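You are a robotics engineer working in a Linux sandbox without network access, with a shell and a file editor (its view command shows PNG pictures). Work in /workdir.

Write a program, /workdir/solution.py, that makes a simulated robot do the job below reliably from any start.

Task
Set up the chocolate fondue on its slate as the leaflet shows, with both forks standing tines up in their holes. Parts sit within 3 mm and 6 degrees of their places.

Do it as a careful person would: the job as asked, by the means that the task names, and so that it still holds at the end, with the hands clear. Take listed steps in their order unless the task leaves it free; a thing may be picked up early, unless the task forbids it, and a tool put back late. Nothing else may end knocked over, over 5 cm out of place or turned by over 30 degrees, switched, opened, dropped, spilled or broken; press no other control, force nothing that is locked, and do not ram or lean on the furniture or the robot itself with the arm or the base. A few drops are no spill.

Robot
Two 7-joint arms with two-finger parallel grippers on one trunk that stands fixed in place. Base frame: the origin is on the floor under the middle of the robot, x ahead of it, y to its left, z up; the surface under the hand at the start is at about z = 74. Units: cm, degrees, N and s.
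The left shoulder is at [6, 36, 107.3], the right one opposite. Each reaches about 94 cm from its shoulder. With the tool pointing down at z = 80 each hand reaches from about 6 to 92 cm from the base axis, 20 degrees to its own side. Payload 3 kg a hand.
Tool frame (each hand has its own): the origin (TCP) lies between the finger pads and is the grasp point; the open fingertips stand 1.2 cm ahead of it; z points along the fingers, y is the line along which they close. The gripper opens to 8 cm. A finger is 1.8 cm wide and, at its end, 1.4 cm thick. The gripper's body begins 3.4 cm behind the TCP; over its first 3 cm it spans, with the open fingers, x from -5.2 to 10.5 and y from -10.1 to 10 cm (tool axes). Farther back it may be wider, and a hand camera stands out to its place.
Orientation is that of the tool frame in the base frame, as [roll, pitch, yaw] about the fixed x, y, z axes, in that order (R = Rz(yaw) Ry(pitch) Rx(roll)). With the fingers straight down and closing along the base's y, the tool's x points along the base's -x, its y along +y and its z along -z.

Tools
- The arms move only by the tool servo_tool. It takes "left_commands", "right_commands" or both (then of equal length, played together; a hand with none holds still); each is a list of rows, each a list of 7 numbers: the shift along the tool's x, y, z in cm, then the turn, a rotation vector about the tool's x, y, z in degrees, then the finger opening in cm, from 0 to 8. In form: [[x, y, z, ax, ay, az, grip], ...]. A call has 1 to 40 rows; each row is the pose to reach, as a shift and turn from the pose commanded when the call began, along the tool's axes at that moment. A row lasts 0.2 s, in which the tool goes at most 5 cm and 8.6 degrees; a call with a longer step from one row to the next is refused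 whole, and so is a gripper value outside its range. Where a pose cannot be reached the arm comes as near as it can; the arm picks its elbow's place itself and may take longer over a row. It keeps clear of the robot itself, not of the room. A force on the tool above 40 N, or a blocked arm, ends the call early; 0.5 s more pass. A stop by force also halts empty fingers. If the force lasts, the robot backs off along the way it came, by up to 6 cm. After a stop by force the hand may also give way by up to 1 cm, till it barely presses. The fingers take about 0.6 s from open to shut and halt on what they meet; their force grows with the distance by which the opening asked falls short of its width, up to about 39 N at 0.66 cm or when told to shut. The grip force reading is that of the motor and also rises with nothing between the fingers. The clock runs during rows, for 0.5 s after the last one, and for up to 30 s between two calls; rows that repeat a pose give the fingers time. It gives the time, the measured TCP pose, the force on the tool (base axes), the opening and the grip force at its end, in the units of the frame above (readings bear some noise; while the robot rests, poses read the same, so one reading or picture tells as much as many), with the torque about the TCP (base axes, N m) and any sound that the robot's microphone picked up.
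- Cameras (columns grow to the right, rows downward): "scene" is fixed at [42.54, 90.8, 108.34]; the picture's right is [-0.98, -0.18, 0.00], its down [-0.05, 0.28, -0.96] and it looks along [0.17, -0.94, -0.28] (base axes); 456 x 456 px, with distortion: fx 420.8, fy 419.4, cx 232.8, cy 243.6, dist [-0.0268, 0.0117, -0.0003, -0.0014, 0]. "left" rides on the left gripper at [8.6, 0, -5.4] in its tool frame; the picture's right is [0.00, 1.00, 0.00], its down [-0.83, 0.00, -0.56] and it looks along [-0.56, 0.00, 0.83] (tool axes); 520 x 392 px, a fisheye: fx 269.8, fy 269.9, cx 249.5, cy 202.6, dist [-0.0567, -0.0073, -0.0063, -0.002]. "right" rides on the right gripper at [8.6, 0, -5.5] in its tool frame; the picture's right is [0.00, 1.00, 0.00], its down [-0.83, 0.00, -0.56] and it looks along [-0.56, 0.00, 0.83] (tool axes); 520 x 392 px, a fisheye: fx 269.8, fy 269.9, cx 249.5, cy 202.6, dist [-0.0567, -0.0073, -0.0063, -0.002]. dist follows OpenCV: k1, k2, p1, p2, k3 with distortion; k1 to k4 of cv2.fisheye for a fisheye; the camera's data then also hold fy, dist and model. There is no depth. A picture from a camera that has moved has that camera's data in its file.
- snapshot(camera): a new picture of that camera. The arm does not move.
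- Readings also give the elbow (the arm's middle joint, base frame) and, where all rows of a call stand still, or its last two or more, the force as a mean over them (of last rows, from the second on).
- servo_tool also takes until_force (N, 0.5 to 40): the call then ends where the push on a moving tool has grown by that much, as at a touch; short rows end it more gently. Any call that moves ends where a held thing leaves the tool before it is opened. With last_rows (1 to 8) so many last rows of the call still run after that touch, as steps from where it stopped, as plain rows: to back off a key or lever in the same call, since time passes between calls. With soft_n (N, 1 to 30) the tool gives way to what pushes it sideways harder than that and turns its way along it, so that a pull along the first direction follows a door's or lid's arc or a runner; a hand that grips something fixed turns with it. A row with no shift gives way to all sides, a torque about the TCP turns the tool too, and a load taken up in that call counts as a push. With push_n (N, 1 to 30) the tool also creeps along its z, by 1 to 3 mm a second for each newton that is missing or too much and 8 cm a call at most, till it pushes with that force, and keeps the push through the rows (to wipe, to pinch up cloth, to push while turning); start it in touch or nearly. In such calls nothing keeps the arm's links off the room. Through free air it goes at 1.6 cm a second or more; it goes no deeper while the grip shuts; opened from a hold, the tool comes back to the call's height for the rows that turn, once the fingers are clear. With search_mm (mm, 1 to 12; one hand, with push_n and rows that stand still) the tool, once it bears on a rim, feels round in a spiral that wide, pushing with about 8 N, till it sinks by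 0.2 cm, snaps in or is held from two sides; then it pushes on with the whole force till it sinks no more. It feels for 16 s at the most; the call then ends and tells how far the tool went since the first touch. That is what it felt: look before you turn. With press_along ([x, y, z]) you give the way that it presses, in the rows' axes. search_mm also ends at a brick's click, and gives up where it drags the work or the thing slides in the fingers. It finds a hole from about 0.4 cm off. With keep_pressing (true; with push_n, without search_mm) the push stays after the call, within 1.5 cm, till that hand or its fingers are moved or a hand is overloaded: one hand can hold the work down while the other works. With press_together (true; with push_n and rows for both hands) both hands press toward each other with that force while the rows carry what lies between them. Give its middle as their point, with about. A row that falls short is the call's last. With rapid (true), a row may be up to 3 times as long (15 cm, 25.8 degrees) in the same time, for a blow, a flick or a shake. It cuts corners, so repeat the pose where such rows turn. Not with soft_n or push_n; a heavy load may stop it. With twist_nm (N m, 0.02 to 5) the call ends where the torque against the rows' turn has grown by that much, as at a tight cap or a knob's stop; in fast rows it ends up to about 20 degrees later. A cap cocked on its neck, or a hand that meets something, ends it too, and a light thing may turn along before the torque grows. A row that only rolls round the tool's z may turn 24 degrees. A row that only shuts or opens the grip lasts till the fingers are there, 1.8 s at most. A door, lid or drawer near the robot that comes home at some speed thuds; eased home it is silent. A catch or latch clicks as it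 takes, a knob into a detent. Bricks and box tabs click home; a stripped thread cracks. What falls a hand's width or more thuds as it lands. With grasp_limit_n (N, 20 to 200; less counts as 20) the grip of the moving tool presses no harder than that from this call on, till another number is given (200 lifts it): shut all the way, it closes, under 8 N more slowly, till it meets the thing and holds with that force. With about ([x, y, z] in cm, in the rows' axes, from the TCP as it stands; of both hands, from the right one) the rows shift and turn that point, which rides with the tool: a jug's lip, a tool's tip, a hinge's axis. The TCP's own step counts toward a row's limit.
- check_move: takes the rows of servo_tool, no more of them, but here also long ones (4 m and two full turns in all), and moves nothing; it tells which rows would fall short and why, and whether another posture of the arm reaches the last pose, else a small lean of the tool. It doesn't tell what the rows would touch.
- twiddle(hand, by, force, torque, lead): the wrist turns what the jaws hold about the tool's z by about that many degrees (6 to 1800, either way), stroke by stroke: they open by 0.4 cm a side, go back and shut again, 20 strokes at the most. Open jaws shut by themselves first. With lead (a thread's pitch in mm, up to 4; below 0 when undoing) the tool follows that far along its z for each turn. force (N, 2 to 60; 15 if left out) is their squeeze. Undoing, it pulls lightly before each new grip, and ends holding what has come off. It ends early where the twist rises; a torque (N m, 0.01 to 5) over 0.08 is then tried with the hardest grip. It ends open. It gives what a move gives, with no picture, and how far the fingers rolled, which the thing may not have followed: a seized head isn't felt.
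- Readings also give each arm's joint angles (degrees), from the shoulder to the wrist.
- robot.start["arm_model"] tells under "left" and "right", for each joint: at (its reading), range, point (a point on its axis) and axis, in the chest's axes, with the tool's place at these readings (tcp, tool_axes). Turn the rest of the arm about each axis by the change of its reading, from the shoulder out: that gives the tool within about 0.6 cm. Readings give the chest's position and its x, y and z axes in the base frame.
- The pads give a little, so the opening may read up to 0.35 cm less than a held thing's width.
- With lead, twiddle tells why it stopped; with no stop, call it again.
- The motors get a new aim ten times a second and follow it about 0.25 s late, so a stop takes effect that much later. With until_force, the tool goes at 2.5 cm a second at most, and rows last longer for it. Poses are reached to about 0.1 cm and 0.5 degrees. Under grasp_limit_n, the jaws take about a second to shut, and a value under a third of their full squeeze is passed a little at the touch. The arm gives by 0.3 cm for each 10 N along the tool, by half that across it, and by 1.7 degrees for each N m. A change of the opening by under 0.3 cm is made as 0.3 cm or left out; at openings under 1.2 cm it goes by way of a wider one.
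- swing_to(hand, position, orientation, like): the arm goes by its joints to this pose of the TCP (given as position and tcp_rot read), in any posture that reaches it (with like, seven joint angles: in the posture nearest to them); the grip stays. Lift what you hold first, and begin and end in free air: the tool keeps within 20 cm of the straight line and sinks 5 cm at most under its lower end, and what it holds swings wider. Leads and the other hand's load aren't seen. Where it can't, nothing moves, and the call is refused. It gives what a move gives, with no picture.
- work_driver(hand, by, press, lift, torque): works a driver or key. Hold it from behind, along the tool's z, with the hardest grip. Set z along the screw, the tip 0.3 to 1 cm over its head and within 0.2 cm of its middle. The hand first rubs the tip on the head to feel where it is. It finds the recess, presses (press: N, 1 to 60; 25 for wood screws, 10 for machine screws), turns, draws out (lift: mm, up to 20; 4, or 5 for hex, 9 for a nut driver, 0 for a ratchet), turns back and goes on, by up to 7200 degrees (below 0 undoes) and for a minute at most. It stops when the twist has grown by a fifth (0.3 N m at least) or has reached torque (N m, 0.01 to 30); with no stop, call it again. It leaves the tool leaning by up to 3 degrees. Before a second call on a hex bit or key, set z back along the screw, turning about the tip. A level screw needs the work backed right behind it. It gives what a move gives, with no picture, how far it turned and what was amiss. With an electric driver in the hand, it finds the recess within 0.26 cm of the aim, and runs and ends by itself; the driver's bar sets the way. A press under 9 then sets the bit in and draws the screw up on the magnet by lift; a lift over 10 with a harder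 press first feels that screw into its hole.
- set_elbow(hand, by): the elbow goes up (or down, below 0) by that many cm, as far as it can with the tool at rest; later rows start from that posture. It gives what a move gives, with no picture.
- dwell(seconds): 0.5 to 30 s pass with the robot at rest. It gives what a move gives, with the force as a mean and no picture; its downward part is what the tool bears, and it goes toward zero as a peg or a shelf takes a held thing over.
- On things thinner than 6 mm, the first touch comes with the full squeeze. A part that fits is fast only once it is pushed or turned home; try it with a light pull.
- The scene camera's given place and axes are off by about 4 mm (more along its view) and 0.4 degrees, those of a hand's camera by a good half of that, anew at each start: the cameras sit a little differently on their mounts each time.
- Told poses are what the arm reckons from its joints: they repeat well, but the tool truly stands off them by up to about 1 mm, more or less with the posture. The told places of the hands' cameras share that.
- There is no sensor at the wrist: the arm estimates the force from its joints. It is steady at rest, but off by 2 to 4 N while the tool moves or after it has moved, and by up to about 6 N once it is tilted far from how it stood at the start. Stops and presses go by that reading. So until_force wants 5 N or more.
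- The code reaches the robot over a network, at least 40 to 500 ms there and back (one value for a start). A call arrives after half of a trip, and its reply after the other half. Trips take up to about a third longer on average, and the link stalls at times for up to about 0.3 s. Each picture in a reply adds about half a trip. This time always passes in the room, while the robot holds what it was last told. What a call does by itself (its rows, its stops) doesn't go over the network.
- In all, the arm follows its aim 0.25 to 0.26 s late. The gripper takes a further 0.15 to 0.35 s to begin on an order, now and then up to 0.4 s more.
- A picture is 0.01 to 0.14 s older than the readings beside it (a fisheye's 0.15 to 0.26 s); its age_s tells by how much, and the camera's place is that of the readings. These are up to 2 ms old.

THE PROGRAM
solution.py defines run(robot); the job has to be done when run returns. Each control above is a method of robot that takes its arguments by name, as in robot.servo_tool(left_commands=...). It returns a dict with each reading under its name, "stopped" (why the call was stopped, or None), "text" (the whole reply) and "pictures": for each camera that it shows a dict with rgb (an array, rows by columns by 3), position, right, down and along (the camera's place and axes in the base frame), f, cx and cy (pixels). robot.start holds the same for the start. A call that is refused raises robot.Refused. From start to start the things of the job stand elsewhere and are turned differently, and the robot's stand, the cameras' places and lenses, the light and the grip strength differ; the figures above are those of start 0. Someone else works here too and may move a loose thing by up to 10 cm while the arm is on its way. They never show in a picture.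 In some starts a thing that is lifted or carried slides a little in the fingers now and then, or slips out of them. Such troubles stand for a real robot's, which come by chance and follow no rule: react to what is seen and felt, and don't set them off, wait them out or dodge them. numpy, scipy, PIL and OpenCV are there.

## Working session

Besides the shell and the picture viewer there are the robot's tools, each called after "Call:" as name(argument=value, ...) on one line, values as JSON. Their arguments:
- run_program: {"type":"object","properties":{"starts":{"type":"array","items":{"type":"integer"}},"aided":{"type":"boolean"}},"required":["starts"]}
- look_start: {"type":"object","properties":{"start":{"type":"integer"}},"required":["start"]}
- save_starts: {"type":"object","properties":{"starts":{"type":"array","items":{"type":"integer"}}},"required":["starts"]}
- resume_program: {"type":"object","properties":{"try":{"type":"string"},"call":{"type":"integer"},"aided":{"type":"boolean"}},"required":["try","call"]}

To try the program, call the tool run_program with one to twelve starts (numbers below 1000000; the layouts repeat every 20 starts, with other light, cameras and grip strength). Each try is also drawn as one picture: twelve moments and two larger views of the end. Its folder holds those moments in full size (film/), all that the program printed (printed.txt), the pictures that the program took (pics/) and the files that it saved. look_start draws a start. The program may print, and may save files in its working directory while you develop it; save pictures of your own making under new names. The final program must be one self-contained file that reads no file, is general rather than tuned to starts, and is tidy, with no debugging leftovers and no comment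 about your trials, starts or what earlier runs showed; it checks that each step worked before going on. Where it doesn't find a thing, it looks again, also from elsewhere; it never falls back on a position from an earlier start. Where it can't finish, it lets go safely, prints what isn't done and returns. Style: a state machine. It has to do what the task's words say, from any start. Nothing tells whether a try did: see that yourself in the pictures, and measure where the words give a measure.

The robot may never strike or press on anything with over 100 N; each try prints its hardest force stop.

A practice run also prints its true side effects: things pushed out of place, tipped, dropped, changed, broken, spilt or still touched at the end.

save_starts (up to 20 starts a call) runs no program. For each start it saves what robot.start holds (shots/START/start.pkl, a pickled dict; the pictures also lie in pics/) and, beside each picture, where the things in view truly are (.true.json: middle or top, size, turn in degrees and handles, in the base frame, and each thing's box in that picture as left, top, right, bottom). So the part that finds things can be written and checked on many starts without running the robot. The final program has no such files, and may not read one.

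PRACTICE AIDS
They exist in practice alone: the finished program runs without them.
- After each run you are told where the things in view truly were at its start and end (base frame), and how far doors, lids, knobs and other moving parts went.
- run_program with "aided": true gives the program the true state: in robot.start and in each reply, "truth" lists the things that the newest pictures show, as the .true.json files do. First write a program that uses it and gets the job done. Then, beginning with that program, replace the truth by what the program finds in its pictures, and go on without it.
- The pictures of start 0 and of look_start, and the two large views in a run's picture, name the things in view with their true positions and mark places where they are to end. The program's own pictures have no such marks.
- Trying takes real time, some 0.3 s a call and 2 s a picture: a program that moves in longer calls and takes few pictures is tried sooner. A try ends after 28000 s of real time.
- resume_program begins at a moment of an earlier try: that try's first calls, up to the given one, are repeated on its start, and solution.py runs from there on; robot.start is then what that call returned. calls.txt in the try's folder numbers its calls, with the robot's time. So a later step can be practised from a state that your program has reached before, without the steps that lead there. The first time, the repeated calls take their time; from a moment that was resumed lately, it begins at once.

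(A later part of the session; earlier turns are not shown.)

Call:
run_program(starts=[1012,1013,1014,1015,1016,1017,1018,1019,1020,1021,1022,1023])

```text
start 1012: the program ran to its end; ended at 450 s after 229 calls; force stops 0; side effects: none; picture: runs/024_start1012/film.png
truly, at the start (base frame, cm): fondue slate middle [73.4, 14.0, 75.0], turned 175.0 degrees; warmer leg middle [61.2, -8.1, 79.6], turned -101.0 degrees; warmer leg middle [60.1, -13.6, 79.6], turned -101.0 degrees; warmer leg middle [55.3, -9.8, 79.6], turned -101.0 degrees; fondue fork middle [66.6, -9.1, 83.3], turned -101.0 degrees; fondue fork middle [65.5, -14.6, 83.3], turned -101.0 degrees; warmer candle middle [57.1, -0.2, 74.9], turned 55.0 degrees; warmer ring middle [53.0, 25.1, 74.5], turned -86.0 degrees; fondue pot middle [73.4, 35.1, 76.9], turned 121.0 degrees; grooved post middle [71.0, -32.4, 82.1], turned 90.0 degrees; grooved post middle [76.0, -28.4, 82.1], turned 180.0 degrees; grooved post middle [81.0, -32.4, 82.1], turned 90.0 degrees; fork holder middle [60.7, -10.8, 75.3], turned -101.0 degrees; grooved post middle [86.0, -28.4, 82.1], turned 90.0 degrees; post holder middle [78.5, -30.4, 75.2], turned -90.0 degrees; chimney cap middle [68.3, -41.8, 75.0], turned -90.0 degrees
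truly, at the end (base frame, cm): fondue slate middle [73.4, 14.0, 75.0], turned 175.0 degrees; warmer leg middle [81.4, 13.3, 79.0], turned -65.0 degrees; warmer leg middle [74.9, 17.9, 79.0], turned -171.0 degrees; warmer leg middle [74.2, 10.0, 79.0], turned -126.0 degrees; fondue fork middle [64.8, 11.4, 82.7], turned -6.0 degrees; fondue fork middle [65.4, 18.3, 82.7], turned -6.0 degrees; warmer candle middle [76.8, 13.8, 76.3], turned 94.0 degrees; warmer ring middle [76.9, 13.7, 82.5], turned -65.0 degrees; fondue pot middle [77.2, 16.3, 85.2], turned 173.0 degrees; grooved post middle [71.0, -32.4, 82.1], turned 90.0 degrees; chimney cap middle [68.3, -41.8, 75.0], turned -90.0 degrees; grooved post middle [76.0, -28.4, 82.1], turned 180.0 degrees
The fondue is set up.

start 1013: the program ran to its end; ended at 444 s after 224 calls; force stops 0; side effects: none; picture: runs/024_start1013/film.png
truly, at the start (base frame, cm): fondue slate middle [60.6, 11.6, 75.0], turned -25.0 degrees; warmer leg middle [65.2, -5.0, 79.6], turned -96.0 degrees; warmer leg middle [64.6, -10.5, 79.6], turned -96.0 degrees; warmer leg middle [59.4, -7.2, 79.6], turned -96.0 degrees; fondue fork middle [70.7, -5.6, 83.3], turned -96.0 degrees; fondue fork middle [70.0, -11.2, 83.3], turned -96.0 degrees; warmer candle middle [43.7, 7.3, 74.9], turned -5.0 degrees; warmer ring middle [51.9, 34.0, 74.5], turned 25.0 degrees; fondue pot middle [72.8, 32.8, 76.9], turned 96.0 degrees; grooved post middle [71.0, -28.4, 82.1], turned 180.0 degrees; fork holder middle [64.9, -7.8, 75.3], turned -96.0 degrees; grooved post middle [66.0, -32.4, 82.1], turned 90.0 degrees; grooved post middle [76.0, -32.4, 82.1], turned 90.0 degrees; grooved post middle [81.0, -28.4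, 82.1], turned 90.0 degrees; post holder middle [73.5, -30.4, 75.2], turned -90.0 degrees; lamp roof middle [83.5, -17.2, 77.3], turned -92.0 degrees
truly, at the end (base frame, cm): fondue slate middle [60.6, 11.6, 75.0], turned -25.0 degrees; warmer leg middle [53.2, 15.0, 79.0], turned 155.0 degrees; warmer leg middle [57.8, 8.5, 79.0], turned 80.0 degrees; warmer leg middle [61.2, 15.7, 79.0], turned -25.0 degrees; fondue fork middle [69.5, 11.3, 82.7], turned -25.0 degrees; fondue fork middle [66.6, 4.9, 82.7], turned 156.0 degrees; warmer candle middle [57.4, 13.0, 76.3], turned 15.0 degrees; warmer ring middle [57.4, 13.1, 82.5], turned -25.0 degrees; fondue pot middle [56.4, 10.6, 85.2], turned -25.0 degrees; grooved post middle [66.0, -32.4, 82.1], turned 90.0 degrees; chimney cap middle [63.3, -41.8, 75.0], turned -90.0 degrees; grooved post middle [71.0, -28.4, 82.1], turned 180.0 degrees; grooved post middle [76.0, -32.4, 82.1], turned 90.0 degrees
The fondue is set up.

start 1014: the program ran to its end; ended at 453 s after 221 calls; force stops 0; side effects: none; picture: runs/024_start1014/film.png
truly, at the start (base frame, cm): fondue slate middle [63.2, -4.9, 75.0], turned 162.0 degrees; warmer leg middle [66.3, -20.3, 79.6], turned -79.0 degrees; warmer leg middle [67.4, -25.8, 79.6], turned -79.0 degrees; warmer leg middle [61.4, -24.1, 79.6], turned -79.0 degrees; fondue fork middle [71.7, -19.3, 83.3], turned -79.0 degrees; fondue fork middle [72.8, -24.8, 83.3], turned -79.0 degrees; warmer candle middle [49.3, -25.4, 74.9], turned 134.0 degrees; warmer ring middle [49.5, 19.2, 74.5], turned 96.0 degrees; fondue pot middle [70.7, 14.7, 76.9], turned -100.0 degrees; fork holder middle [66.8, -23.1, 75.3], turned -79.0 degrees; grooved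 post middle [71.0, -48.4, 82.1], turned 180.0 degrees; grooved post middle [66.0, -52.4, 82.1], turned 90.0 degrees; grooved post middle [76.0, -52.4, 82.1], turned 90.0 degrees; post holder middle [73.5, -50.4, 75.2], turned -90.0 degrees; grooved post middle [81.0, -48.4, 82.1], turned 90.0 degrees; lamp roof middle [83.5, -37.2, 77.3], turned -92.0 degrees
truly, at the end (base frame, cm): fondue slate middle [63.2, -4.9, 75.0], turned 162.0 degrees; warmer leg middle [70.9, -7.4, 79.0], turned -78.0 degrees; warmer leg middle [63.1, -9.0, 79.0], turned -48.0 degrees; fondue fork middle [54.2, -5.6, 82.7], turned 162.0 degrees; fondue fork middle [56.3, 1.0, 82.7], turned 163.0 degrees; warmer candle middle [66.5, -5.9, 76.3], turned 176.0 degrees; warmer ring middle [66.5, -6.0, 82.5], turned 42.0 degrees; fondue pot middle [67.3, -3.4, 85.2], turned 162.0 degrees; grooved post middle [66.0, -52.4, 82.1], turned 90.0 degrees; grooved post middle [71.0, -48.4, 82.1], turned 180.0 degrees; fork holder middle [66.8, -23.1, 75.3], turned -79.0 degrees
The fondue is set up.

start 1015: the program ran to its end; ended at 476 s after 251 calls; force stops 0; side effects: none; picture: runs/024_start1015/film.png
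truly, at the start (base frame, cm): fondue slate middle [67.5, -2.7, 75.0], turned -90.0 degrees; warmer leg middle [61.0, -19.4, 79.6], turned -78.0 degrees; warmer leg middle [62.2, -24.9, 79.6], turned -78.0 degrees; warmer leg middle [56.2, -23.4, 79.6], turned -78.0 degrees; fondue fork middle [66.4, -18.3, 83.3], turned -78.0 degrees; fondue fork middle [67.6, -23.7, 83.3], turned -78.0 degrees; warmer candle middle [80.1, -13.2, 74.9], turned -64.0 degrees; warmer ring middle [51.8, 6.5, 74.5], turned 86.0 degrees; fondue pot middle [73.9, 19.7, 76.9], turned 43.0 degrees; fork holder middle [61.6, -22.2, 75.3], turned -78.0 degrees; grooved post middle [71.0, -47.4, 82.1], turned 90.0 degrees; grooved post middle [76.0, -43.4, 82.1], turned 180.0 degrees; grooved post middle [81.0, -47.4, 82.1], turned 90.0 degrees
truly, at the end (base frame, cm): fondue slate middle [67.5, -2.7, 75.0], turned -90.0 degrees; warmer leg middle [63.5, -1.5, 79.0], turned 45.0 degrees; warmer leg middle [67.5, 5.4, 79.0], turned -60.0 degrees; warmer leg middle [71.5, -1.5, 79.0], turned -45.0 degrees; fondue fork middle [71.0, -11.0, 82.7], turned -90.0 degrees; fondue fork middle [64.0, -11.0, 82.7], turned -90.0 degrees; warmer candle middle [67.5, 0.9, 76.3], turned -109.0 degrees; warmer ring middle [67.5, 0.8, 82.5], turned 30.0 degrees; fondue pot middle [64.9, 0.7, 85.2], turned -89.0 degrees; fork holder middle [61.6, -22.2, 75.3], turned -78.0 degrees; grooved post middle [71.0, -47.4, 82.1], turned 90.0 degrees
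The fondue is set up.

start 1016: the program ran to its end; ended at 516 s after 246 calls; force stops 0; side effects: none; picture: runs/024_start1016/film.png
truly, at the start (base frame, cm): fondue slate middle [71.2, 0.4, 75.0], turned -89.0 degrees; warmer leg middle [61.1, -17.2, 79.6], turned -74.0 degrees; warmer leg middle [62.6, -22.6, 79.6], turned -74.0 degrees; warmer leg middle [56.5, -21.4, 79.6], turned -74.0 degrees; fondue fork middle [66.4, -15.7, 83.3], turned -74.0 degrees; fondue fork middle [67.9, -21.1, 83.3], turned -74.0 degrees; warmer candle middle [54.7, 7.7, 74.9], turned -127.0 degrees; warmer ring middle [55.0, 24.5, 74.5], turned 21.0 degrees; fondue pot middle [74.0, 25.9, 76.9], turned 19.0 degrees; grooved post middle [71.0, -42.4, 82.1], turned 90.0 degrees; grooved post middle [76.0, -38.4, 82.1], turned 180.0 degrees; fork holder middle [61.8, -19.9, 75.3], turned -74.0 degrees; grooved post middle [81.0, -42.4, 82.1], turned 90.0 degrees; grooved post middle [86.0, -38.4, 82.1], turned 90.0 degrees; post holder middle [78.5, -40.4, 75.2], turned -90.0 degrees; chimney cap middle [68.3, -51.8, 75.0], turned -90.0 degrees
truly, at the end (base frame, cm): fondue slate middle [71.2, 0.4, 75.0], turned -89.0 degrees; warmer leg middle [67.2, 1.6, 79.0], turned -74.0 degrees; warmer leg middle [75.2, 1.7, 79.0], turned 61.0 degrees; fondue fork middle [74.8, -7.8, 82.7], turned -89.0 degrees; fondue fork middle [67.8, -7.9, 82.7], turned -90.0 degrees; warmer candle middle [71.2, 3.9, 76.3], turned -141.0 degrees; warmer ring middle [71.1, 4.0, 82.5], turned 31.0 degrees; fondue pot middle [68.5, 4.0, 85.2], turned -89.0 degrees; grooved post middle [71.0, -42.4, 82.1], turned 90.0 degrees; fork holder middle [61.8, -19.9,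 75.3], turned -74.0 degrees; grooved post middle [76.0, -38.4, 82.1], turned 180.0 degrees
The fondue is set up.

start 1017: the program ran to its end; ended at 446 s after 216 calls; force stops 0; side effects: none; picture: runs/024_start1017/film.png
truly, at the start (base frame, cm): fondue slate middle [71.2, -2.8, 75.0], turned 67.0 degrees; warmer leg middle [65.3, -23.0, 79.6], turned -68.0 degrees; warmer leg middle [67.4, -28.1, 79.6], turned -68.0 degrees; warmer leg middle [61.3, -27.6, 79.6], turned -68.0 degrees; fondue fork middle [70.4, -20.9, 83.3], turned -68.0 degrees; fondue fork middle [72.5, -26.1, 83.3], turned -68.0 degrees; warmer candle middle [55.6, -10.0, 74.9], turned 156.0 degrees; warmer ring middle [53.6, 18.6, 74.5], turned -87.0 degrees; fondue pot middle [76.5, 21.8, 76.9], turned 143.0 degrees; fork holder middle [66.4, -25.5, 75.3], turned -68.0 degrees; grooved post middle [71.0, -47.4, 82.1], turned 90.0 degrees; grooved post middle [76.0, -43.4, 82.1], turned 180.0 degrees
truly, at the end (base frame, cm): fondue slate middle [71.2, -2.8, 75.0], turned 67.0 degrees; warmer leg middle [74.4, -5.5, 79.0], turned -23.0 degrees; warmer leg middle [68.0, -10.3, 79.0], turned -68.0 degrees; warmer leg middle [67.1, -2.4, 79.0], turned -38.0 degrees; fondue fork middle [71.2, 6.2, 82.7], turned -114.0 degrees; fondue fork middle [77.7, 3.4, 82.7], turned -113.0 degrees; warmer candle middle [69.8, -6.1, 76.3], turned 133.0 degrees; warmer ring middle [69.9, -6.0, 82.5], turned -53.0 degrees; fondue pot middle [72.3, -7.1, 85.2], turned 66.0 degrees; grooved post middle [71.0, -47.4, 82.1], turned 90.0 degrees; fork holder middle [66.4, -25.6, 75.3], turned -68.0 degrees
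The fondue is set up.

start 1018: the program ran to its end; ended at 506 s after 226 calls; force stops 0; side effects: none; picture: runs/024_start1018/film.png
truly, at the start (base frame, cm): fondue slate middle [65.5, -4.6, 75.0], turned 44.0 degrees; warmer leg middle [59.3, -22.5, 79.6], turned -108.0 degrees; warmer leg middle [57.5, -27.8, 79.6], turned -108.0 degrees; warmer leg middle [53.2, -23.4, 79.6], turned -108.0 degrees; fondue fork middle [64.5, -24.2, 83.3], turned -108.0 degrees; fondue fork middle [62.8, -29.5, 83.3], turned -108.0 degrees; warmer candle middle [45.5, -1.6, 74.9], turned 5.0 degrees; warmer ring middle [51.0, 15.6, 74.5], turned 176.0 degrees; fondue pot middle [68.1, 16.7, 76.9], turned -74.0 degrees; fork holder middle [58.4, -25.1, 75.3], turned -108.0 degrees; grooved post middle [66.0, -52.4, 82.1], turned 90.0 degrees; grooved post middle [71.0, -48.4, 82.1], turned 180.0 degrees; grooved post middle [76.0, -52.4, 82.1], turned 90.0 degrees; post holder middle [73.5, -50.4, 75.2], turned -90.0 degrees; grooved post middle [81.0, -48.4, 82.1], turned 90.0 degrees; chimney cap middle [63.3, -61.8, 75.0], turned -90.0 degrees
truly, at the end (base frame, cm): fondue slate middle [65.5, -4.6, 75.0], turned 44.0 degrees; warmer leg middle [59.7, -10.3, 79.0], turned 74.0 degrees; warmer leg middle [67.5, -8.3, 79.0], turned -48.0 degrees; warmer leg middle [61.9, -2.6, 79.0], turned -30.0 degrees; fondue fork middle [69.0, 3.7, 82.7], turned -136.0 degrees; fondue fork middle [73.9, -1.4, 82.7], turned -136.0 degrees; warmer candle middle [63.1, -7.1, 76.3], turned 4.0 degrees; warmer ring middle [63.0, -7.1, 82.5], turned 165.0 degrees; fondue pot middle [64.8, -9.0, 85.2], turned 42.0 degrees; fork holder middle [58.4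, -25.1, 75.3], turned -108.0 degrees; grooved post middle [66.0, -52.4, 82.1], turned 90.0 degrees; grooved post middle [71.0, -48.4, 82.1], turned 180.0 degrees
The fondue is set up.

start 1019: the program ran to its end; ended at 456 s after 230 calls; force stops 0; side effects: none; picture: runs/024_start1019/film.png
truly, at the start (base frame, cm): fondue slate middle [66.2, 10.8, 75.0], turned -88.0 degrees; warmer leg middle [72.3, -6.9, 79.6], turned -83.0 degrees; warmer leg middle [72.9, -12.4, 79.6], turned -83.0 degrees; warmer leg middle [67.1, -10.3, 79.6], turned -83.0 degrees; fondue fork middle [77.7, -6.2, 83.3], turned -83.0 degrees; fondue fork middle [78.4, -11.7, 83.3], turned -83.0 degrees; warmer candle middle [57.2, -4.5, 74.9], turned -175.0 degrees; warmer ring middle [59.3, 32.4, 74.5], turned 93.0 degrees; fondue pot middle [77.7, 33.8, 76.9], turned -84.0 degrees; grooved post middle [71.0, -32.4, 82.1], turned 90.0 degrees; grooved post middle [76.0, -28.4, 82.1], turned 180.0 degrees; grooved post middle [81.0, -32.4, 82.1], turned 90.0 degrees; fork holder middle [72.6, -9.6, 75.3], turned -83.0 degrees; grooved post middle [86.0, -28.4, 82.1], turned 90.0 degrees; post holder middle [78.5, -30.4, 75.2], turned -90.0 degrees; chimney cap middle [68.3, -41.8, 75.0], turned -90.0 degrees
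truly, at the end (base frame, cm): fondue slate middle [66.2, 10.8, 75.0], turned -88.0 degrees; warmer leg middle [66.0, 18.9, 79.0], turned -133.0 degrees; warmer leg middle [62.2, 11.9, 79.0], turned -74.0 degrees; warmer leg middle [70.2, 12.1, 79.0], turned -133.0 degrees; fondue fork middle [63.0, 2.4, 82.7], turned -89.0 degrees; fondue fork middle [70.0, 2.6, 82.7], turned -89.0 degrees; warmer candle middle [66.2, 14.3, 76.3], turned -144.0 degrees; warmer ring middle [66.2, 14.4, 82.5], turned 31.0 degrees; fondue pot middle [63.6, 14.3, 85.2], turned -89.0 degrees; grooved post middle [71.0, -32.4, 82.1], turned 90.0 degrees; chimney cap middle [68.3, -41.8, 75.0], turned -90.0 degrees; grooved post middle [76.0, -28.4, 82.1], turned 180.0 degrees
The fondue is set up.

start 1020: the program ran to its end; ended at 404 s after 211 calls; force stops 0; side effects: none; picture: runs/024_start1020/film.png
truly, at the start (base frame, cm): fondue slate middle [69.2, 9.4, 75.0], turned -32.0 degrees; warmer leg middle [60.9, -7.2, 79.6], turned -75.0 degrees; warmer leg middle [62.3, -12.6, 79.6], turned -75.0 degrees; warmer leg middle [56.3, -11.3, 79.6], turned -75.0 degrees; fondue fork middle [66.3, -5.8, 83.3], turned -75.0 degrees; fondue fork middle [67.7, -11.3, 83.3], turned -75.0 degrees; warmer candle middle [47.4, 6.8, 74.9], turned 64.0 degrees; warmer ring middle [51.9, 32.3, 74.5], turned -15.0 degrees; fondue pot middle [70.8, 29.6, 76.9], turned 97.0 degrees; grooved post middle [71.0, -33.4, 82.1], turned 180.0 degrees; fork holder middle [61.6, -9.9, 75.3], turned -75.0 degrees; grooved post middle [66.0, -37.4, 82.1], turned 90.0 degrees; grooved post middle [76.0, -37.4, 82.1], turned 90.0 degrees; grooved post middle [81.0, -33.4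, 82.1], turned 90.0 degrees; post holder middle [73.5, -35.4, 75.2], turned -90.0 degrees; lamp roof middle [83.5, -22.2, 77.3], turned -92.0 degrees
truly, at the end (base frame, cm): fondue slate middle [69.2, 9.4, 75.0], turned -32.0 degrees; warmer leg middle [62.4, 13.7, 79.0], turned 177.0 degrees; warmer leg middle [66.1, 6.7, 79.0], turned 178.0 degrees; warmer leg middle [70.4, 13.4, 79.0], turned -122.0 degrees; fondue fork middle [74.3, 2.0, 82.7], turned -33.0 degrees; fondue fork middle [78.1, 7.9, 82.7], turned -33.0 degrees; warmer candle middle [66.3, 11.2, 76.3], turned 62.0 degrees; warmer ring middle [66.3, 11.3, 82.5], turned -32.0 degrees; fondue pot middle [64.9, 9.0, 85.2], turned -33.0 degrees; grooved post middle [66.0, -37.4, 82.1], turned 90.0 degrees; grooved post middle [71.0, -33.4, 82.1], turned 180.0 degrees; chimney cap middle [63.3, -46.8, 75.0], turned -90.0 degrees; grooved post middle [76.0, -37.4, 82.1], turned 90.0 degrees
The fondue is set up.

start 1021: the program ran to its end; ended at 440 s after 239 calls; force stops 0; side effects: none; picture: runs/024_start1021/film.png
truly, at the start (base frame, cm): fondue slate middle [61.0, 1.1, 75.0], turned 158.0 degrees; warmer leg middle [66.4, -15.9, 79.6], turned -118.0 degrees; warmer leg middle [63.8, -20.9, 79.6], turned -118.0 degrees; warmer leg middle [60.3, -15.8, 79.6], turned -118.0 degrees; fondue fork middle [71.3, -18.5, 83.3], turned -118.0 degrees; fondue fork middle [68.7, -23.5, 83.3], turned -118.0 degrees; warmer candle middle [81.7, -0.9, 74.9], turned 73.0 degrees; warmer ring middle [55.4, 20.8, 74.5], turned -115.0 degrees; fondue pot middle [76.0, 20.9, 76.9], turned 86.0 degrees; fork holder middle [65.1, -18.4, 75.3], turned -118.0 degrees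; grooved post middle [71.0, -42.4, 82.1], turned 90.0 degrees; grooved post middle [76.0, -38.4, 82.1], turned 180.0 degrees
truly, at the end (base frame, cm): fondue slate middle [61.0, 1.1, 75.0], turned 158.0 degrees; warmer leg middle [68.5, -1.9, 79.0], turned -82.0 degrees; warmer leg middle [63.6, 4.3, 79.0], turned -176.0 degrees; warmer leg middle [60.7, -3.1, 79.0], turned -37.0 degrees; fondue fork middle [52.0, 0.9, 82.7], turned 159.0 degrees; fondue fork middle [54.6, 7.4, 82.7], turned 158.0 degrees; warmer candle middle [64.3, -0.1, 76.3], turned 127.0 degrees; warmer ring middle [64.3, -0.3, 82.5], turned -82.0 degrees; fondue pot middle [65.3, 2.1, 85.2], turned 159.0 degrees; grooved post middle [71.0, -42.4, 82.1], turned 90.0 degrees; fork holder middle [65.1, -18.5, 75.3], turned -118.0 degrees; grooved post middle [76.0, -38.4, 82.1], turned 180.0 degrees
The fondue is set up.

start 1022: the program ran to its end; ended at 415 s after 233 calls; force stops 0; side effects: none; picture: runs/024_start1022/film.png
truly, at the start (base frame, cm): fondue slate middle [65.0, 0.8, 75.0], turned -79.0 degrees; warmer leg middle [63.7, -17.6, 79.6], turned -106.0 degrees; warmer leg middle [62.2, -23.0, 79.6], turned -106.0 degrees; warmer leg middle [57.7, -18.8, 79.6], turned -106.0 degrees; fondue fork middle [69.0, -19.2, 83.3], turned -106.0 degrees; fondue fork middle [67.4, -24.5, 83.3], turned -106.0 degrees; warmer candle middle [50.7, -8.4, 74.9], turned 14.0 degrees; warmer ring middle [50.7, 24.4, 74.5], turned -112.0 degrees; fondue pot middle [70.3, 21.9, 76.9], turned -175.0 degrees; grooved post middle [71.0, -38.4, 82.1], turned 180.0 degrees; grooved post middle [66.0, -42.4, 82.1], turned 90.0 degrees; fork holder middle [62.9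, -20.3, 75.3], turned -106.0 degrees; grooved post middle [76.0, -42.4, 82.1], turned 90.0 degrees; grooved post middle [81.0, -38.4, 82.1], turned 90.0 degrees; post holder middle [73.5, -40.4, 75.2], turned -90.0 degrees; lamp roof middle [83.5, -27.2, 77.3], turned -92.0 degrees
truly, at the end (base frame, cm): fondue slate middle [65.0, 0.8, 75.0], turned -79.0 degrees; warmer leg middle [60.8, 1.2, 79.0], turned -65.0 degrees; warmer leg middle [68.7, 2.7, 79.0], turned -35.0 degrees; fondue fork middle [70.0, -6.7, 82.7], turned -79.0 degrees; fondue fork middle [63.2, -8.0, 82.7], turned -79.0 degrees; warmer candle middle [64.4, 4.2, 76.3], turned 25.0 degrees; warmer ring middle [64.4, 4.2, 82.5], turned -79.0 degrees; fondue pot middle [61.8, 3.7, 85.2], turned -79.0 degrees; grooved post middle [66.0, -42.4, 82.1], turned 90.0 degrees; grooved post middle [71.0, -38.4, 82.1], turned 180.0 degrees; fork holder middle [62.9, -20.3, 75.3], turned -106.0 degrees; chimney cap middle [63.3, -51.8, 75.0], turned -90.0 degrees; grooved post middle [76.0, -42.4, 82.1], turned 90.0 degrees
The fondue is set up.

start 1023: the program ran to its end; ended at 467 s after 231 calls; force stops 0; side effects: none; picture: runs/024_start1023/film.png
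truly, at the start (base frame, cm): fondue slate middle [72.3, -0.5, 75.0], turned 156.0 degrees; warmer leg middle [66.8, -20.3, 79.6], turned -65.0 degrees; warmer leg middle [69.2, -25.3, 79.6], turned -65.0 degrees; warmer leg middle [63.0, -25.1, 79.6], turned -65.0 degrees; fondue fork middle [71.8, -17.9, 83.3], turned -65.0 degrees; fondue fork middle [74.2, -23.0, 83.3], turned -65.0 degrees; warmer candle middle [52.0, 1.4, 74.9], turned 66.0 degrees; warmer ring middle [60.5, 18.2, 74.5], turned -92.0 degrees; fondue pot middle [77.0, 18.7, 76.9], turned -92.0 degrees; fork holder middle [68.0, -22.8, 75.3], turned -65.0 degrees; grooved post middle [71.0, -47.4, 82.1], turned 90.0 degrees; grooved post middle [76.0, -43.4, 82.1], turned 180.0 degrees; grooved post middle [81.0, -47.4, 82.1], turned 90.0 degrees; post holder middle [78.5, -45.4, 75.2], turned -90.0 degrees
truly, at the end (base frame, cm): fondue slate middle [72.3, -0.5, 75.0], turned 156.0 degrees; warmer leg middle [75.0, 2.7, 79.0], turned -24.0 degrees; warmer leg middle [79.7, -3.8, 79.0], turned -99.0 degrees; warmer leg middle [71.8, -4.6, 79.0], turned -39.0 degrees; fondue fork middle [63.3, -0.3, 82.7], turned 157.0 degrees; fondue fork middle [66.1, 6.1, 82.7], turned 157.0 degrees; warmer candle middle [75.5, -2.0, 76.3], turned -168.0 degrees; warmer ring middle [75.6, -1.9, 82.5], turned -84.0 degrees; fondue pot middle [76.5, 0.5, 85.2], turned 156.0 degrees; grooved post middle [71.0, -47.4, 82.1], turned 90.0 degrees; fork holder middle [68.0, -22.8, 75.3], turned -65.0 degrees
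The fondue is set up.
```

```bash
cd /workdir && md5sum solution.py tmp/final_a.py && wc -l solution.py && ls runs | tail -15 && ls runs/024_start1012 && for d in runs/024_start10*; do echo "$d calls=$(wc -l < $d/calls.txt) pics=$(ls $d/pics/*.png | wc -l)"; cat $d/printed.txt | tail -3; done
```

```text
7533a8bb44871f4d1ec157701a4abdb0  solution.py
7533a8bb44871f4d1ec157701a4abdb0  tmp/final_a.py
2001 solution.py
023_start209
023_start210
023_start211
024_start1012
024_start1013
024_start1014
024_start1015
024_start1016
024_start1017
024_start1018
024_start1019
024_start1020
024_start1021
024_start1022
024_start1023
calls.txt
film
film.png
pics
printed.txt
solution.py
runs/024_start1012 calls=229 pics=75
The fondue is set up.
runs/024_start1013 calls=224 pics=72
The fondue is set up.
runs/024_start1014 calls=221 pics=74
The fondue is set up.
runs/024_start1015 calls=251 pics=78
The fondue is set up.
runs/024_start1016 calls=246 pics=76
The fondue is set up.
runs/024_start1017 calls=216 pics=72
The fondue is set up.
runs/024_start1018 calls=226 pics=73
The fondue is set up.
runs/024_start1019 calls=230 pics=77
The fondue is set up.
runs/024_start1020 calls=211 pics=72
The fondue is set up.
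runs/024_start1021 calls=239 pics=77
The fondue is set up.
runs/024_start1022 calls=233 pics=72
The fondue is set up.
runs/024_start1023 calls=231 pics=74
The fondue is set up.
```

```bash
cd /workdir && sed -n 1,400p solution.py
```

```text
"""Sets up the chocolate fondue on its slate, in the order of the leaflet.

Steps: candle into the recess, three legs into their bushes, ring onto the legs, pot onto the ring (handle
square to the slate, as in the leaflet's view from above), two forks tines up into their holes.

The state machine (Job, at the end of the file) runs

    LOOK_AROUND > CALIBRATE > CHOOSE > ... > CHOOSE > INSPECT > PARK

and from CHOOSE, for each step,

    (SIGHT) > APPROACH > GRASP > LIFT > CARRY > (HAND_OVER) > ALIGN > (FEEL) > INSERT > RELEASE > CHECK.

Every part is found with the hand cameras by fitting its outline, is measured again in the fingers before it is
put down, and is looked at in its seat afterwards. A setback leads through RECOVER and, for a part that has been
moved or has fallen, SEARCH. What can't be mended ends in PUT_BACK or GIVE_UP.

Units: cm, degrees, N. Poses are 4 x 4 matrices, in the base frame unless something else is said.
"""
from collections import Counter
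from dataclasses import dataclass, replace
from enum import Enum, auto
from functools import cached_property
from itertools import product

import cv2
import numpy as np
from scipy.ndimage import map_coordinates
from scipy.optimize import least_squares
from scipy.spatial import KDTree
from scipy.spatial.distance import cdist
from scipy.spatial.transform import Rotation

# ---------------------------------------------------------------------------------------------- the kit

TABLE = 74.0

SLATE_HALF, SLATE_HEIGHT = (10.5, 7.0), 2.0
WARMER = np.array([-3.5, 0.0])
RECESS_DEPTH = 0.6
PEG_CIRCLE = [4.6 * np.array([np.cos(a), np.sin(a)]) for a in np.radians([60, 180, 300])]
LEG_HOLES = [WARMER + offset for offset in PEG_CIRCLE]
FORK_HOLES = [np.array([8.3, 3.5]), np.array([8.3, -3.5])]
LEG_BUSH, FORK_BUSH = (0.46, 0.68), (0.59, 0.80)

HOLDER_HALF, HOLDER_HEIGHT = (4.5, 7.5), 2.6
LEG_SLOTS = [np.array([0.0, -5.5]), np.array([-2.8, 0.0]), np.array([2.8, 0.0])]
FORK_SLOTS = [np.array([-2.8, 5.5]), np.array([2.8, 5.5])]

CANDLE_RADIUS, CANDLE_HEIGHT = 1.9, 1.85
LEG_RADIUS, LEG_LENGTH, PEG_RADIUS, PEG_LENGTH = 0.7, 7.8, 0.44, 0.9
RING_OUTER, RING_INNER, RING_HOLE, RING_HEIGHT = 5.8, 3.0, 0.5, 1.0
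POT_RADIUS, POT_WALL, POT_HEIGHT, POT_FOOT = 5.0, 0.4, 5.7, 0.7
POT_HANDLE_END, POT_HANDLE_HEIGHT = 10.2, 4.45
FORK_LENGTH, FORK_HANDLE, FORK_RADIUS, FORK_SINK = 16.2, 6.7, 0.53, 1.4

# ---------------------------------------------------------------------------------------------- frames

UP = np.array([0.0, 0.0, 1.0])
FINGERS_DOWN = np.diag([-1.0, 1.0, -1.0])


def unit(v):
    return v / (np.linalg.norm(v, axis=-1, keepdims=True) + 1e-12)


def wrap(angle, period=360.0):
    return (angle + period / 2) % period - period / 2


def turn(vector):
    """Rotation matrix of a rotation vector in degrees."""
    return cv2.Rodrigues(np.radians(np.asarray(vector, float)))[0]


def frame(position=(0, 0, 0), rotation=None):
    pose = np.eye(4)
    pose[:3, 3] = position
    if rotation is not None:
        pose[:3, :3] = rotation
    return pose


def upright(xy, z=0.0, yaw=0.0):
    return frame((xy[0], xy[1], z), turn((0, 0, yaw)))


def inverse(pose):
    return frame(-pose[:3, :3].T @ pose[:3, 3], pose[:3, :3].T)


def carry(pose, points):
    """Points given in the frame of the pose, in the frame that the pose is given in."""
    return np.asarray(points, float) @ pose[:3, :3].T + pose[:3, 3]


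def shifted(pose, shift):
    return frame(pose[:3, 3] + shift, pose[:3, :3])


def at_height(pose, z):
    return shifted(pose, UP * (z - pose[2, 3]))


def yaw_of(pose):
    return np.degrees(np.arctan2(pose[1, 0], pose[0, 0]))


def tilt_of(pose):
    return np.degrees(np.arccos(np.clip(pose[2, 2], -1, 1)))


def apart(a, b):
    """Level distance between the origins of two poses."""
    return np.linalg.norm(a[:2, 3] - b[:2, 3])


def gap_between(a, b):
    """Distance and angle between two poses."""
    step = inverse(a) @ b
    return np.linalg.norm(step[:3, 3]), np.degrees(Rotation.from_matrix(step[:3, :3]).magnitude())


def tool_pose(position, yaw=0.0, lean=0.0, roll=0.0):
    """Fingers down, the camera looking toward yaw; a positive lean points the fingers that way too."""
    return frame(position, turn((0, 0, yaw)) @ turn((0, -lean, 0)) @ turn((roll, 0, 0)) @ FINGERS_DOWN)


def tool_angles(pose):
    """Yaw, lean and roll as tool_pose takes them."""
    m = pose[:3, :3] @ FINGERS_DOWN
    return np.degrees([np.arctan2(m[1, 0], m[0, 0]), np.arcsin(np.clip(m[2, 0], -1, 1)),
                       np.arctan2(m[2, 1], m[2, 2])])


def circle(radius, z, count, centre=(0, 0)):
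    a = np.linspace(0, 2 * np.pi, count, endpoint=False)
    return np.c_[centre[0] + radius * np.cos(a), centre[1] + radius * np.sin(a), np.full(count, float(z))]


# ---------------------------------------------------------------------------------------------- the arms

SIDE = {"left": 1.0, "right": -1.0}
UPPER_ARM, FOREARM, WRIST_TO_TCP, WRIST_OFFSET = 32.66, 39.28, 20.7, 8.8
FULL_REACH = UPPER_ARM + FOREARM
ROLL_RANGE = (-209.0, 119.0)
NEUTRAL_JOINTS = [12.0, 0.0, 0.0, 119.0, 0.0, 62.0, 12.0]


def shoulder(hand):
    return np.array([6.0, 36.0 * SIDE[hand], 107.3])


def rest(hand):
    return tool_pose((40, 35 * SIDE[hand], 108))


def neutral(hand):
    """A tool pose at which the upper arm stands upright."""
    return tool_pose((58, 25 * SIDE[hand], 108))


def other(hand):
    return "left" if hand == "right" else "right"


@dataclass
class Posture:
    """How an arm stands, elbow up, for a tool pose, and how far it keeps from the other hand at its rest."""
    spare_reach: float
    room: float
    bend: float
    roll: float
    wrist: np.ndarray
    elbow: np.ndarray

    @classmethod
    def of(cls, hand, pose):
        base, z = shoulder(hand), pose[:3, 2]
        hub = pose[:3, 3] - WRIST_TO_TCP * z
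        forearm = unit(hub - base)
        for _ in range(4):
            out = unit(forearm - (forearm @ z) * z)
            wrist = hub - WRIST_OFFSET * out
            span = np.linalg.norm(wrist - base)
            line = (wrist - base) / span
            above = unit(UP - line[2] * line)
            span_cut = min(span, FULL_REACH - 1e-3)
            sag = np.arccos((FOREARM ** 2 + span_cut ** 2 - UPPER_ARM ** 2) / (2 * FOREARM * span_cut))
            elbow = wrist - FOREARM * (np.cos(sag) * line - np.sin(sag) * above)
            sag += np.radians(12.1)
            forearm = np.cos(sag) * line - np.sin(sag) * above
        roll = SIDE[hand] * np.degrees(np.arctan2(-out @ pose[:3, 1], -out @ pose[:3, 0]))
        bend = np.degrees(np.arccos(np.clip(forearm @ z, -1, 1)))
        room = np.linalg.norm(np.array([pose[:3, 3], hub, wrist])[:, :2] - rest(other(hand))[:2, 3], axis=1).min()
        return cls(FULL_REACH - span, room, bend, wrap(roll + 45) - 45, wrist, elbow)

    def strain(self):
        """0 for an easy posture, above 1 for one that the arm can't be trusted to take."""
        spare_roll = min(self.roll - ROLL_RANGE[0], ROLL_RANGE[1] - self.roll)
        return max(0.0, (3.5 - self.spare_reach) / 2.7, (28 - self.room) / 5,
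                   (35 - self.bend) / 20, (25 - spare_roll) / 20)


def between(hand, start, end, share):
    """Poses on the straight way from start to end, turning the way that keeps the wrist off its stop."""
    first, last = tool_angles(start), tool_angles(end)
    turned = SIDE[hand] * (Posture.of(hand, end).roll - Posture.of(hand, start).roll)
    for pose, sign in ((end, 1), (start, -1)):
        dx, dy = pose[:2, 3] - shoulder(hand)[:2]
        turned += sign * np.degrees(np.arctan2(dy, dx))
    last[0] = first[0] + turned + wrap(last[0] - first[0] - turned)
    shift = end[:3, 3] - start[:3, 3]
    shares = share(np.linalg.norm(shift), np.linalg.norm(last - first))
    return [tool_pose(start[:3, 3] + s * shift, *(first + s * (last - first))) for s in shares]


def eased(step, angle_step):
    """Shares of a move that starts and ends gently and keeps within the given steps per row."""
    def share(distance, angle):
        count = int(np.ceil(max(distance / step, angle / angle_step))) + 2
        speed = np.ones(count)
        if count > 3:
            speed[[0, -1]] = 0.5
        return np.cumsum(speed) / speed.sum()
    return share


class Setback(Exception):
    """A move that couldn't be made or was cut short."""


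class Arm:
    """One arm: keeps the commanded pose, which the rows of servo_tool refer to, and the last readings."""

    def __init__(self, robot, hand):
        self.robot, self.hand = robot, hand
        self.reply = robot.start
        self.aim = self.pose
        self.opening = 8.0
        self.mount = None

    @property
    def pose(self):
        angles = Rotation.from_euler("xyz", self.reply[self.hand + "_tcp_rot"], degrees=True)
        return frame(self.reply[self.hand + "_position"], angles.as_matrix())

    @property
    def width(self):
        return self.reply[self.hand + "_gripper_width"]

    @property
    def wound(self):
        """Whether the shoulder has turned round, so that its first joint may run into its stop."""
        return abs(self.reply[self.hand + "_joint angles"][0]) > 100

    def look(self):
        picture = self.robot.snapshot(camera=self.hand)["pictures"][self.hand]
        return View(picture, self.pose, self.width, np.eye(4) if self.mount is None else self.mount)

    def play(self, poses, **options):
        """Plays one pose per row. Returns why the arm stopped early, or None."""
        while poses:
            rows = []
            for pose in poses[:40]:
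                step = inverse(self.aim) @ pose
                vector = Rotation.from_matrix(step[:3, :3]).as_rotvec(degrees=True)
                if np.linalg.norm(vector) > 170:
                    break
                rows.append([float(v) for v in (*step[:3, 3], *vector, self.opening)])
            try:
                self.reply = self.robot.servo_tool(**{self.hand + "_commands": rows}, **options)
            except self.robot.Refused as refusal:
                raise Setback(str(refusal))
            self.aim, poses = poses[len(rows) - 1], poses[len(rows):]
            stopped = self.reply["stopped"]
            if stopped:
                self.aim = self.pose
                return stopped
        return None

    def move(self, *targets, step=4.0, angle_step=8.0, **options):
        """Goes straight through the targets. Raises Setback if the last isn't reached."""
        for _ in range(3):
            poses, start = [], self.aim
            for target in targets:
                poses += between(self.hand, start, target, eased(step, angle_step))
                start = target
            stopped = self.play(poses + [start], **options)
            if stopped:
                raise Setback(stopped)
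            distance, angle = gap_between(self.pose, start)
            if distance < 0.25 and angle < 0.7:
                return
            self.aim, targets = self.pose, targets[-1:]
        if distance > 0.6 or angle > 2:
            raise Setback("the arm falls short of its aim")

    def descend(self, target):
        """Comes straight down to the target, and stops at a touch on the way."""
        try:
            self.move(at_height(target, self.aim[2, 3] - 0.5), target, step=0.8, until_force=7)
        except Setback:
            if gap_between(self.pose, target)[0] > 0.3:
                raise

    def settle(self, target, tip=np.eye(4)):
        """Nudges the aim, against the joints' friction, till the tool and its load's tip are on the target."""
        for _ in range(4):
            distance, angle = gap_between(self.pose, target)
            if apart(self.pose @ tip, target @ tip) < 0.04 and distance < 0.12 and angle < 0.4:
                return
            stopped = self.play([target @ inverse(self.pose) @ self.aim] * 3)
            if stopped:
                raise Setback(stopped)

    def lower(self, depth, force=6):
        """Sinks slowly till the tool bears on something, and tells whether it did."""
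        start = self.aim
        poses = [shifted(start, -UP * d) for d in np.arange(0.2, depth + 0.2, 0.2)]
        sag = start[2, 3] - self.pose[2, 3]
        if not self.play(poses + poses[-1:], until_force=force):
            return False
        self.aim = at_height(start, self.pose[2, 3] + sag)
        return True

    def unwind(self):
        """Turns the shoulder back to its usual side. At the neutral pose, the tool stays nearly still for that."""
        try:
            self.reply = self.robot.swing_to(hand=self.hand, position=self.reply[self.hand + "_position"],
                                             orientation=self.reply[self.hand + "_tcp_rot"], like=NEUTRAL_JOINTS)
        except self.robot.Refused as refusal:
            raise Setback(str(refusal))
        self.aim = self.pose

    def grip(self, opening, **options):
        self.opening = opening
        self.play([self.aim] * 3, **options)


# ---------------------------------------------------------------------------------------------- clearance

CRUISE = TABLE + 22


def rod(start, end, radius):
    """A rod as a row of balls (x, y, z, radius), the end balls within its length."""
    start, end = np.array(start, float), np.array(end, float)
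    inset = radius * unit(end - start)
    points = np.linspace(start + inset, end - inset, int(np.linalg.norm(end - start) / 0.7) + 2)
    return np.c_[points, np.full(len(points), radius)]


def balls(*point_sets):
    points = np.vstack(point_sets)
    return np.c_[points, np.zeros(len(points))]


def board(half, z):
    x, y = np.meshgrid(*[np.linspace(-h, h, int(h * 1.5) + 1) for h in half])
    return balls(np.c_[x.ravel(), y.ravel(), np.full(x.size, z)])


BODIES = {
    "slate": board(SLATE_HALF, SLATE_HEIGHT),
    "holder": board(HOLDER_HALF, HOLDER_HEIGHT),
    "candle": balls(*[circle(r, z, 10) for r, z in ((CANDLE_RADIUS, 0), (CANDLE_RADIUS, CANDLE_HEIGHT), (0.3, 1.8))]),
    "leg": rod((0, 0, 0), (0, 0, LEG_LENGTH), LEG_RADIUS),
    "ring": balls(*[circle(r, z, 30) for r in (RING_INNER, RING_OUTER) for z in (0, RING_HEIGHT)]),
    "pot": np.vstack([balls(circle(3.5, 0, 16), circle(POT_RADIUS, 2.5, 30), circle(POT_RADIUS, POT_HEIGHT, 30),
                            circle(2.5, POT_HEIGHT, 10)),
                      rod((0, -POT_RADIUS, POT_HANDLE_HEIGHT), (0, -POT_HANDLE_END, POT_HANDLE_HEIGHT), 1.0)]),
    "fork": np.vstack([rod((0, 0, 0), (0, 0, FORK_HANDLE), FORK_RADIUS),
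                       rod((0, 0, FORK_HANDLE), (0, 0, FORK_LENGTH), 0.35)]),
}


def body(kind, pose):
    """A thing's shape as balls (x, y, z, radius)."""
    return np.c_[carry(pose, BODIES[kind][:, :3]), BODIES[kind][:, 3]]


def gripper_boxes(opening):
    """The gripper as boxes in the tool frame: (low corner, high corner) each."""
    gap = opening / 2
    boxes = [((-2.8, -10.4, -11.0), (2.8, 10.4, -3.4)),
             ((-5.2, -1.7, -8.0), (-2.8, 1.7, -4.3)),
             ((7.5, -1.5, -8.3), (11.0, 1.5, -4.6)),
             ((2.8, -0.5, -9.7), (8.0, 0.5, -6.8)),
             ((-4.5, -4.5, -26.0), (4.5, 9.2, -11.0))]
    for low, high in (((-0.9, gap, -0.8), (0.9, gap + 1.4, 1.2)), ((-1.1, gap, -3.4), (1.1, gap + 2.7, -0.8))):
        boxes += [(low, high), ((low[0], -high[1], low[2]), (high[0], -low[1], high[2]))]
    return np.array(boxes)


def box_corners(boxes):
    pick = np.array([[(i >> k) & 1 for k in range(3)] for i in range(8)], bool)
    return np.where(pick, boxes[:, 1:2], boxes[:, 0:1])
```

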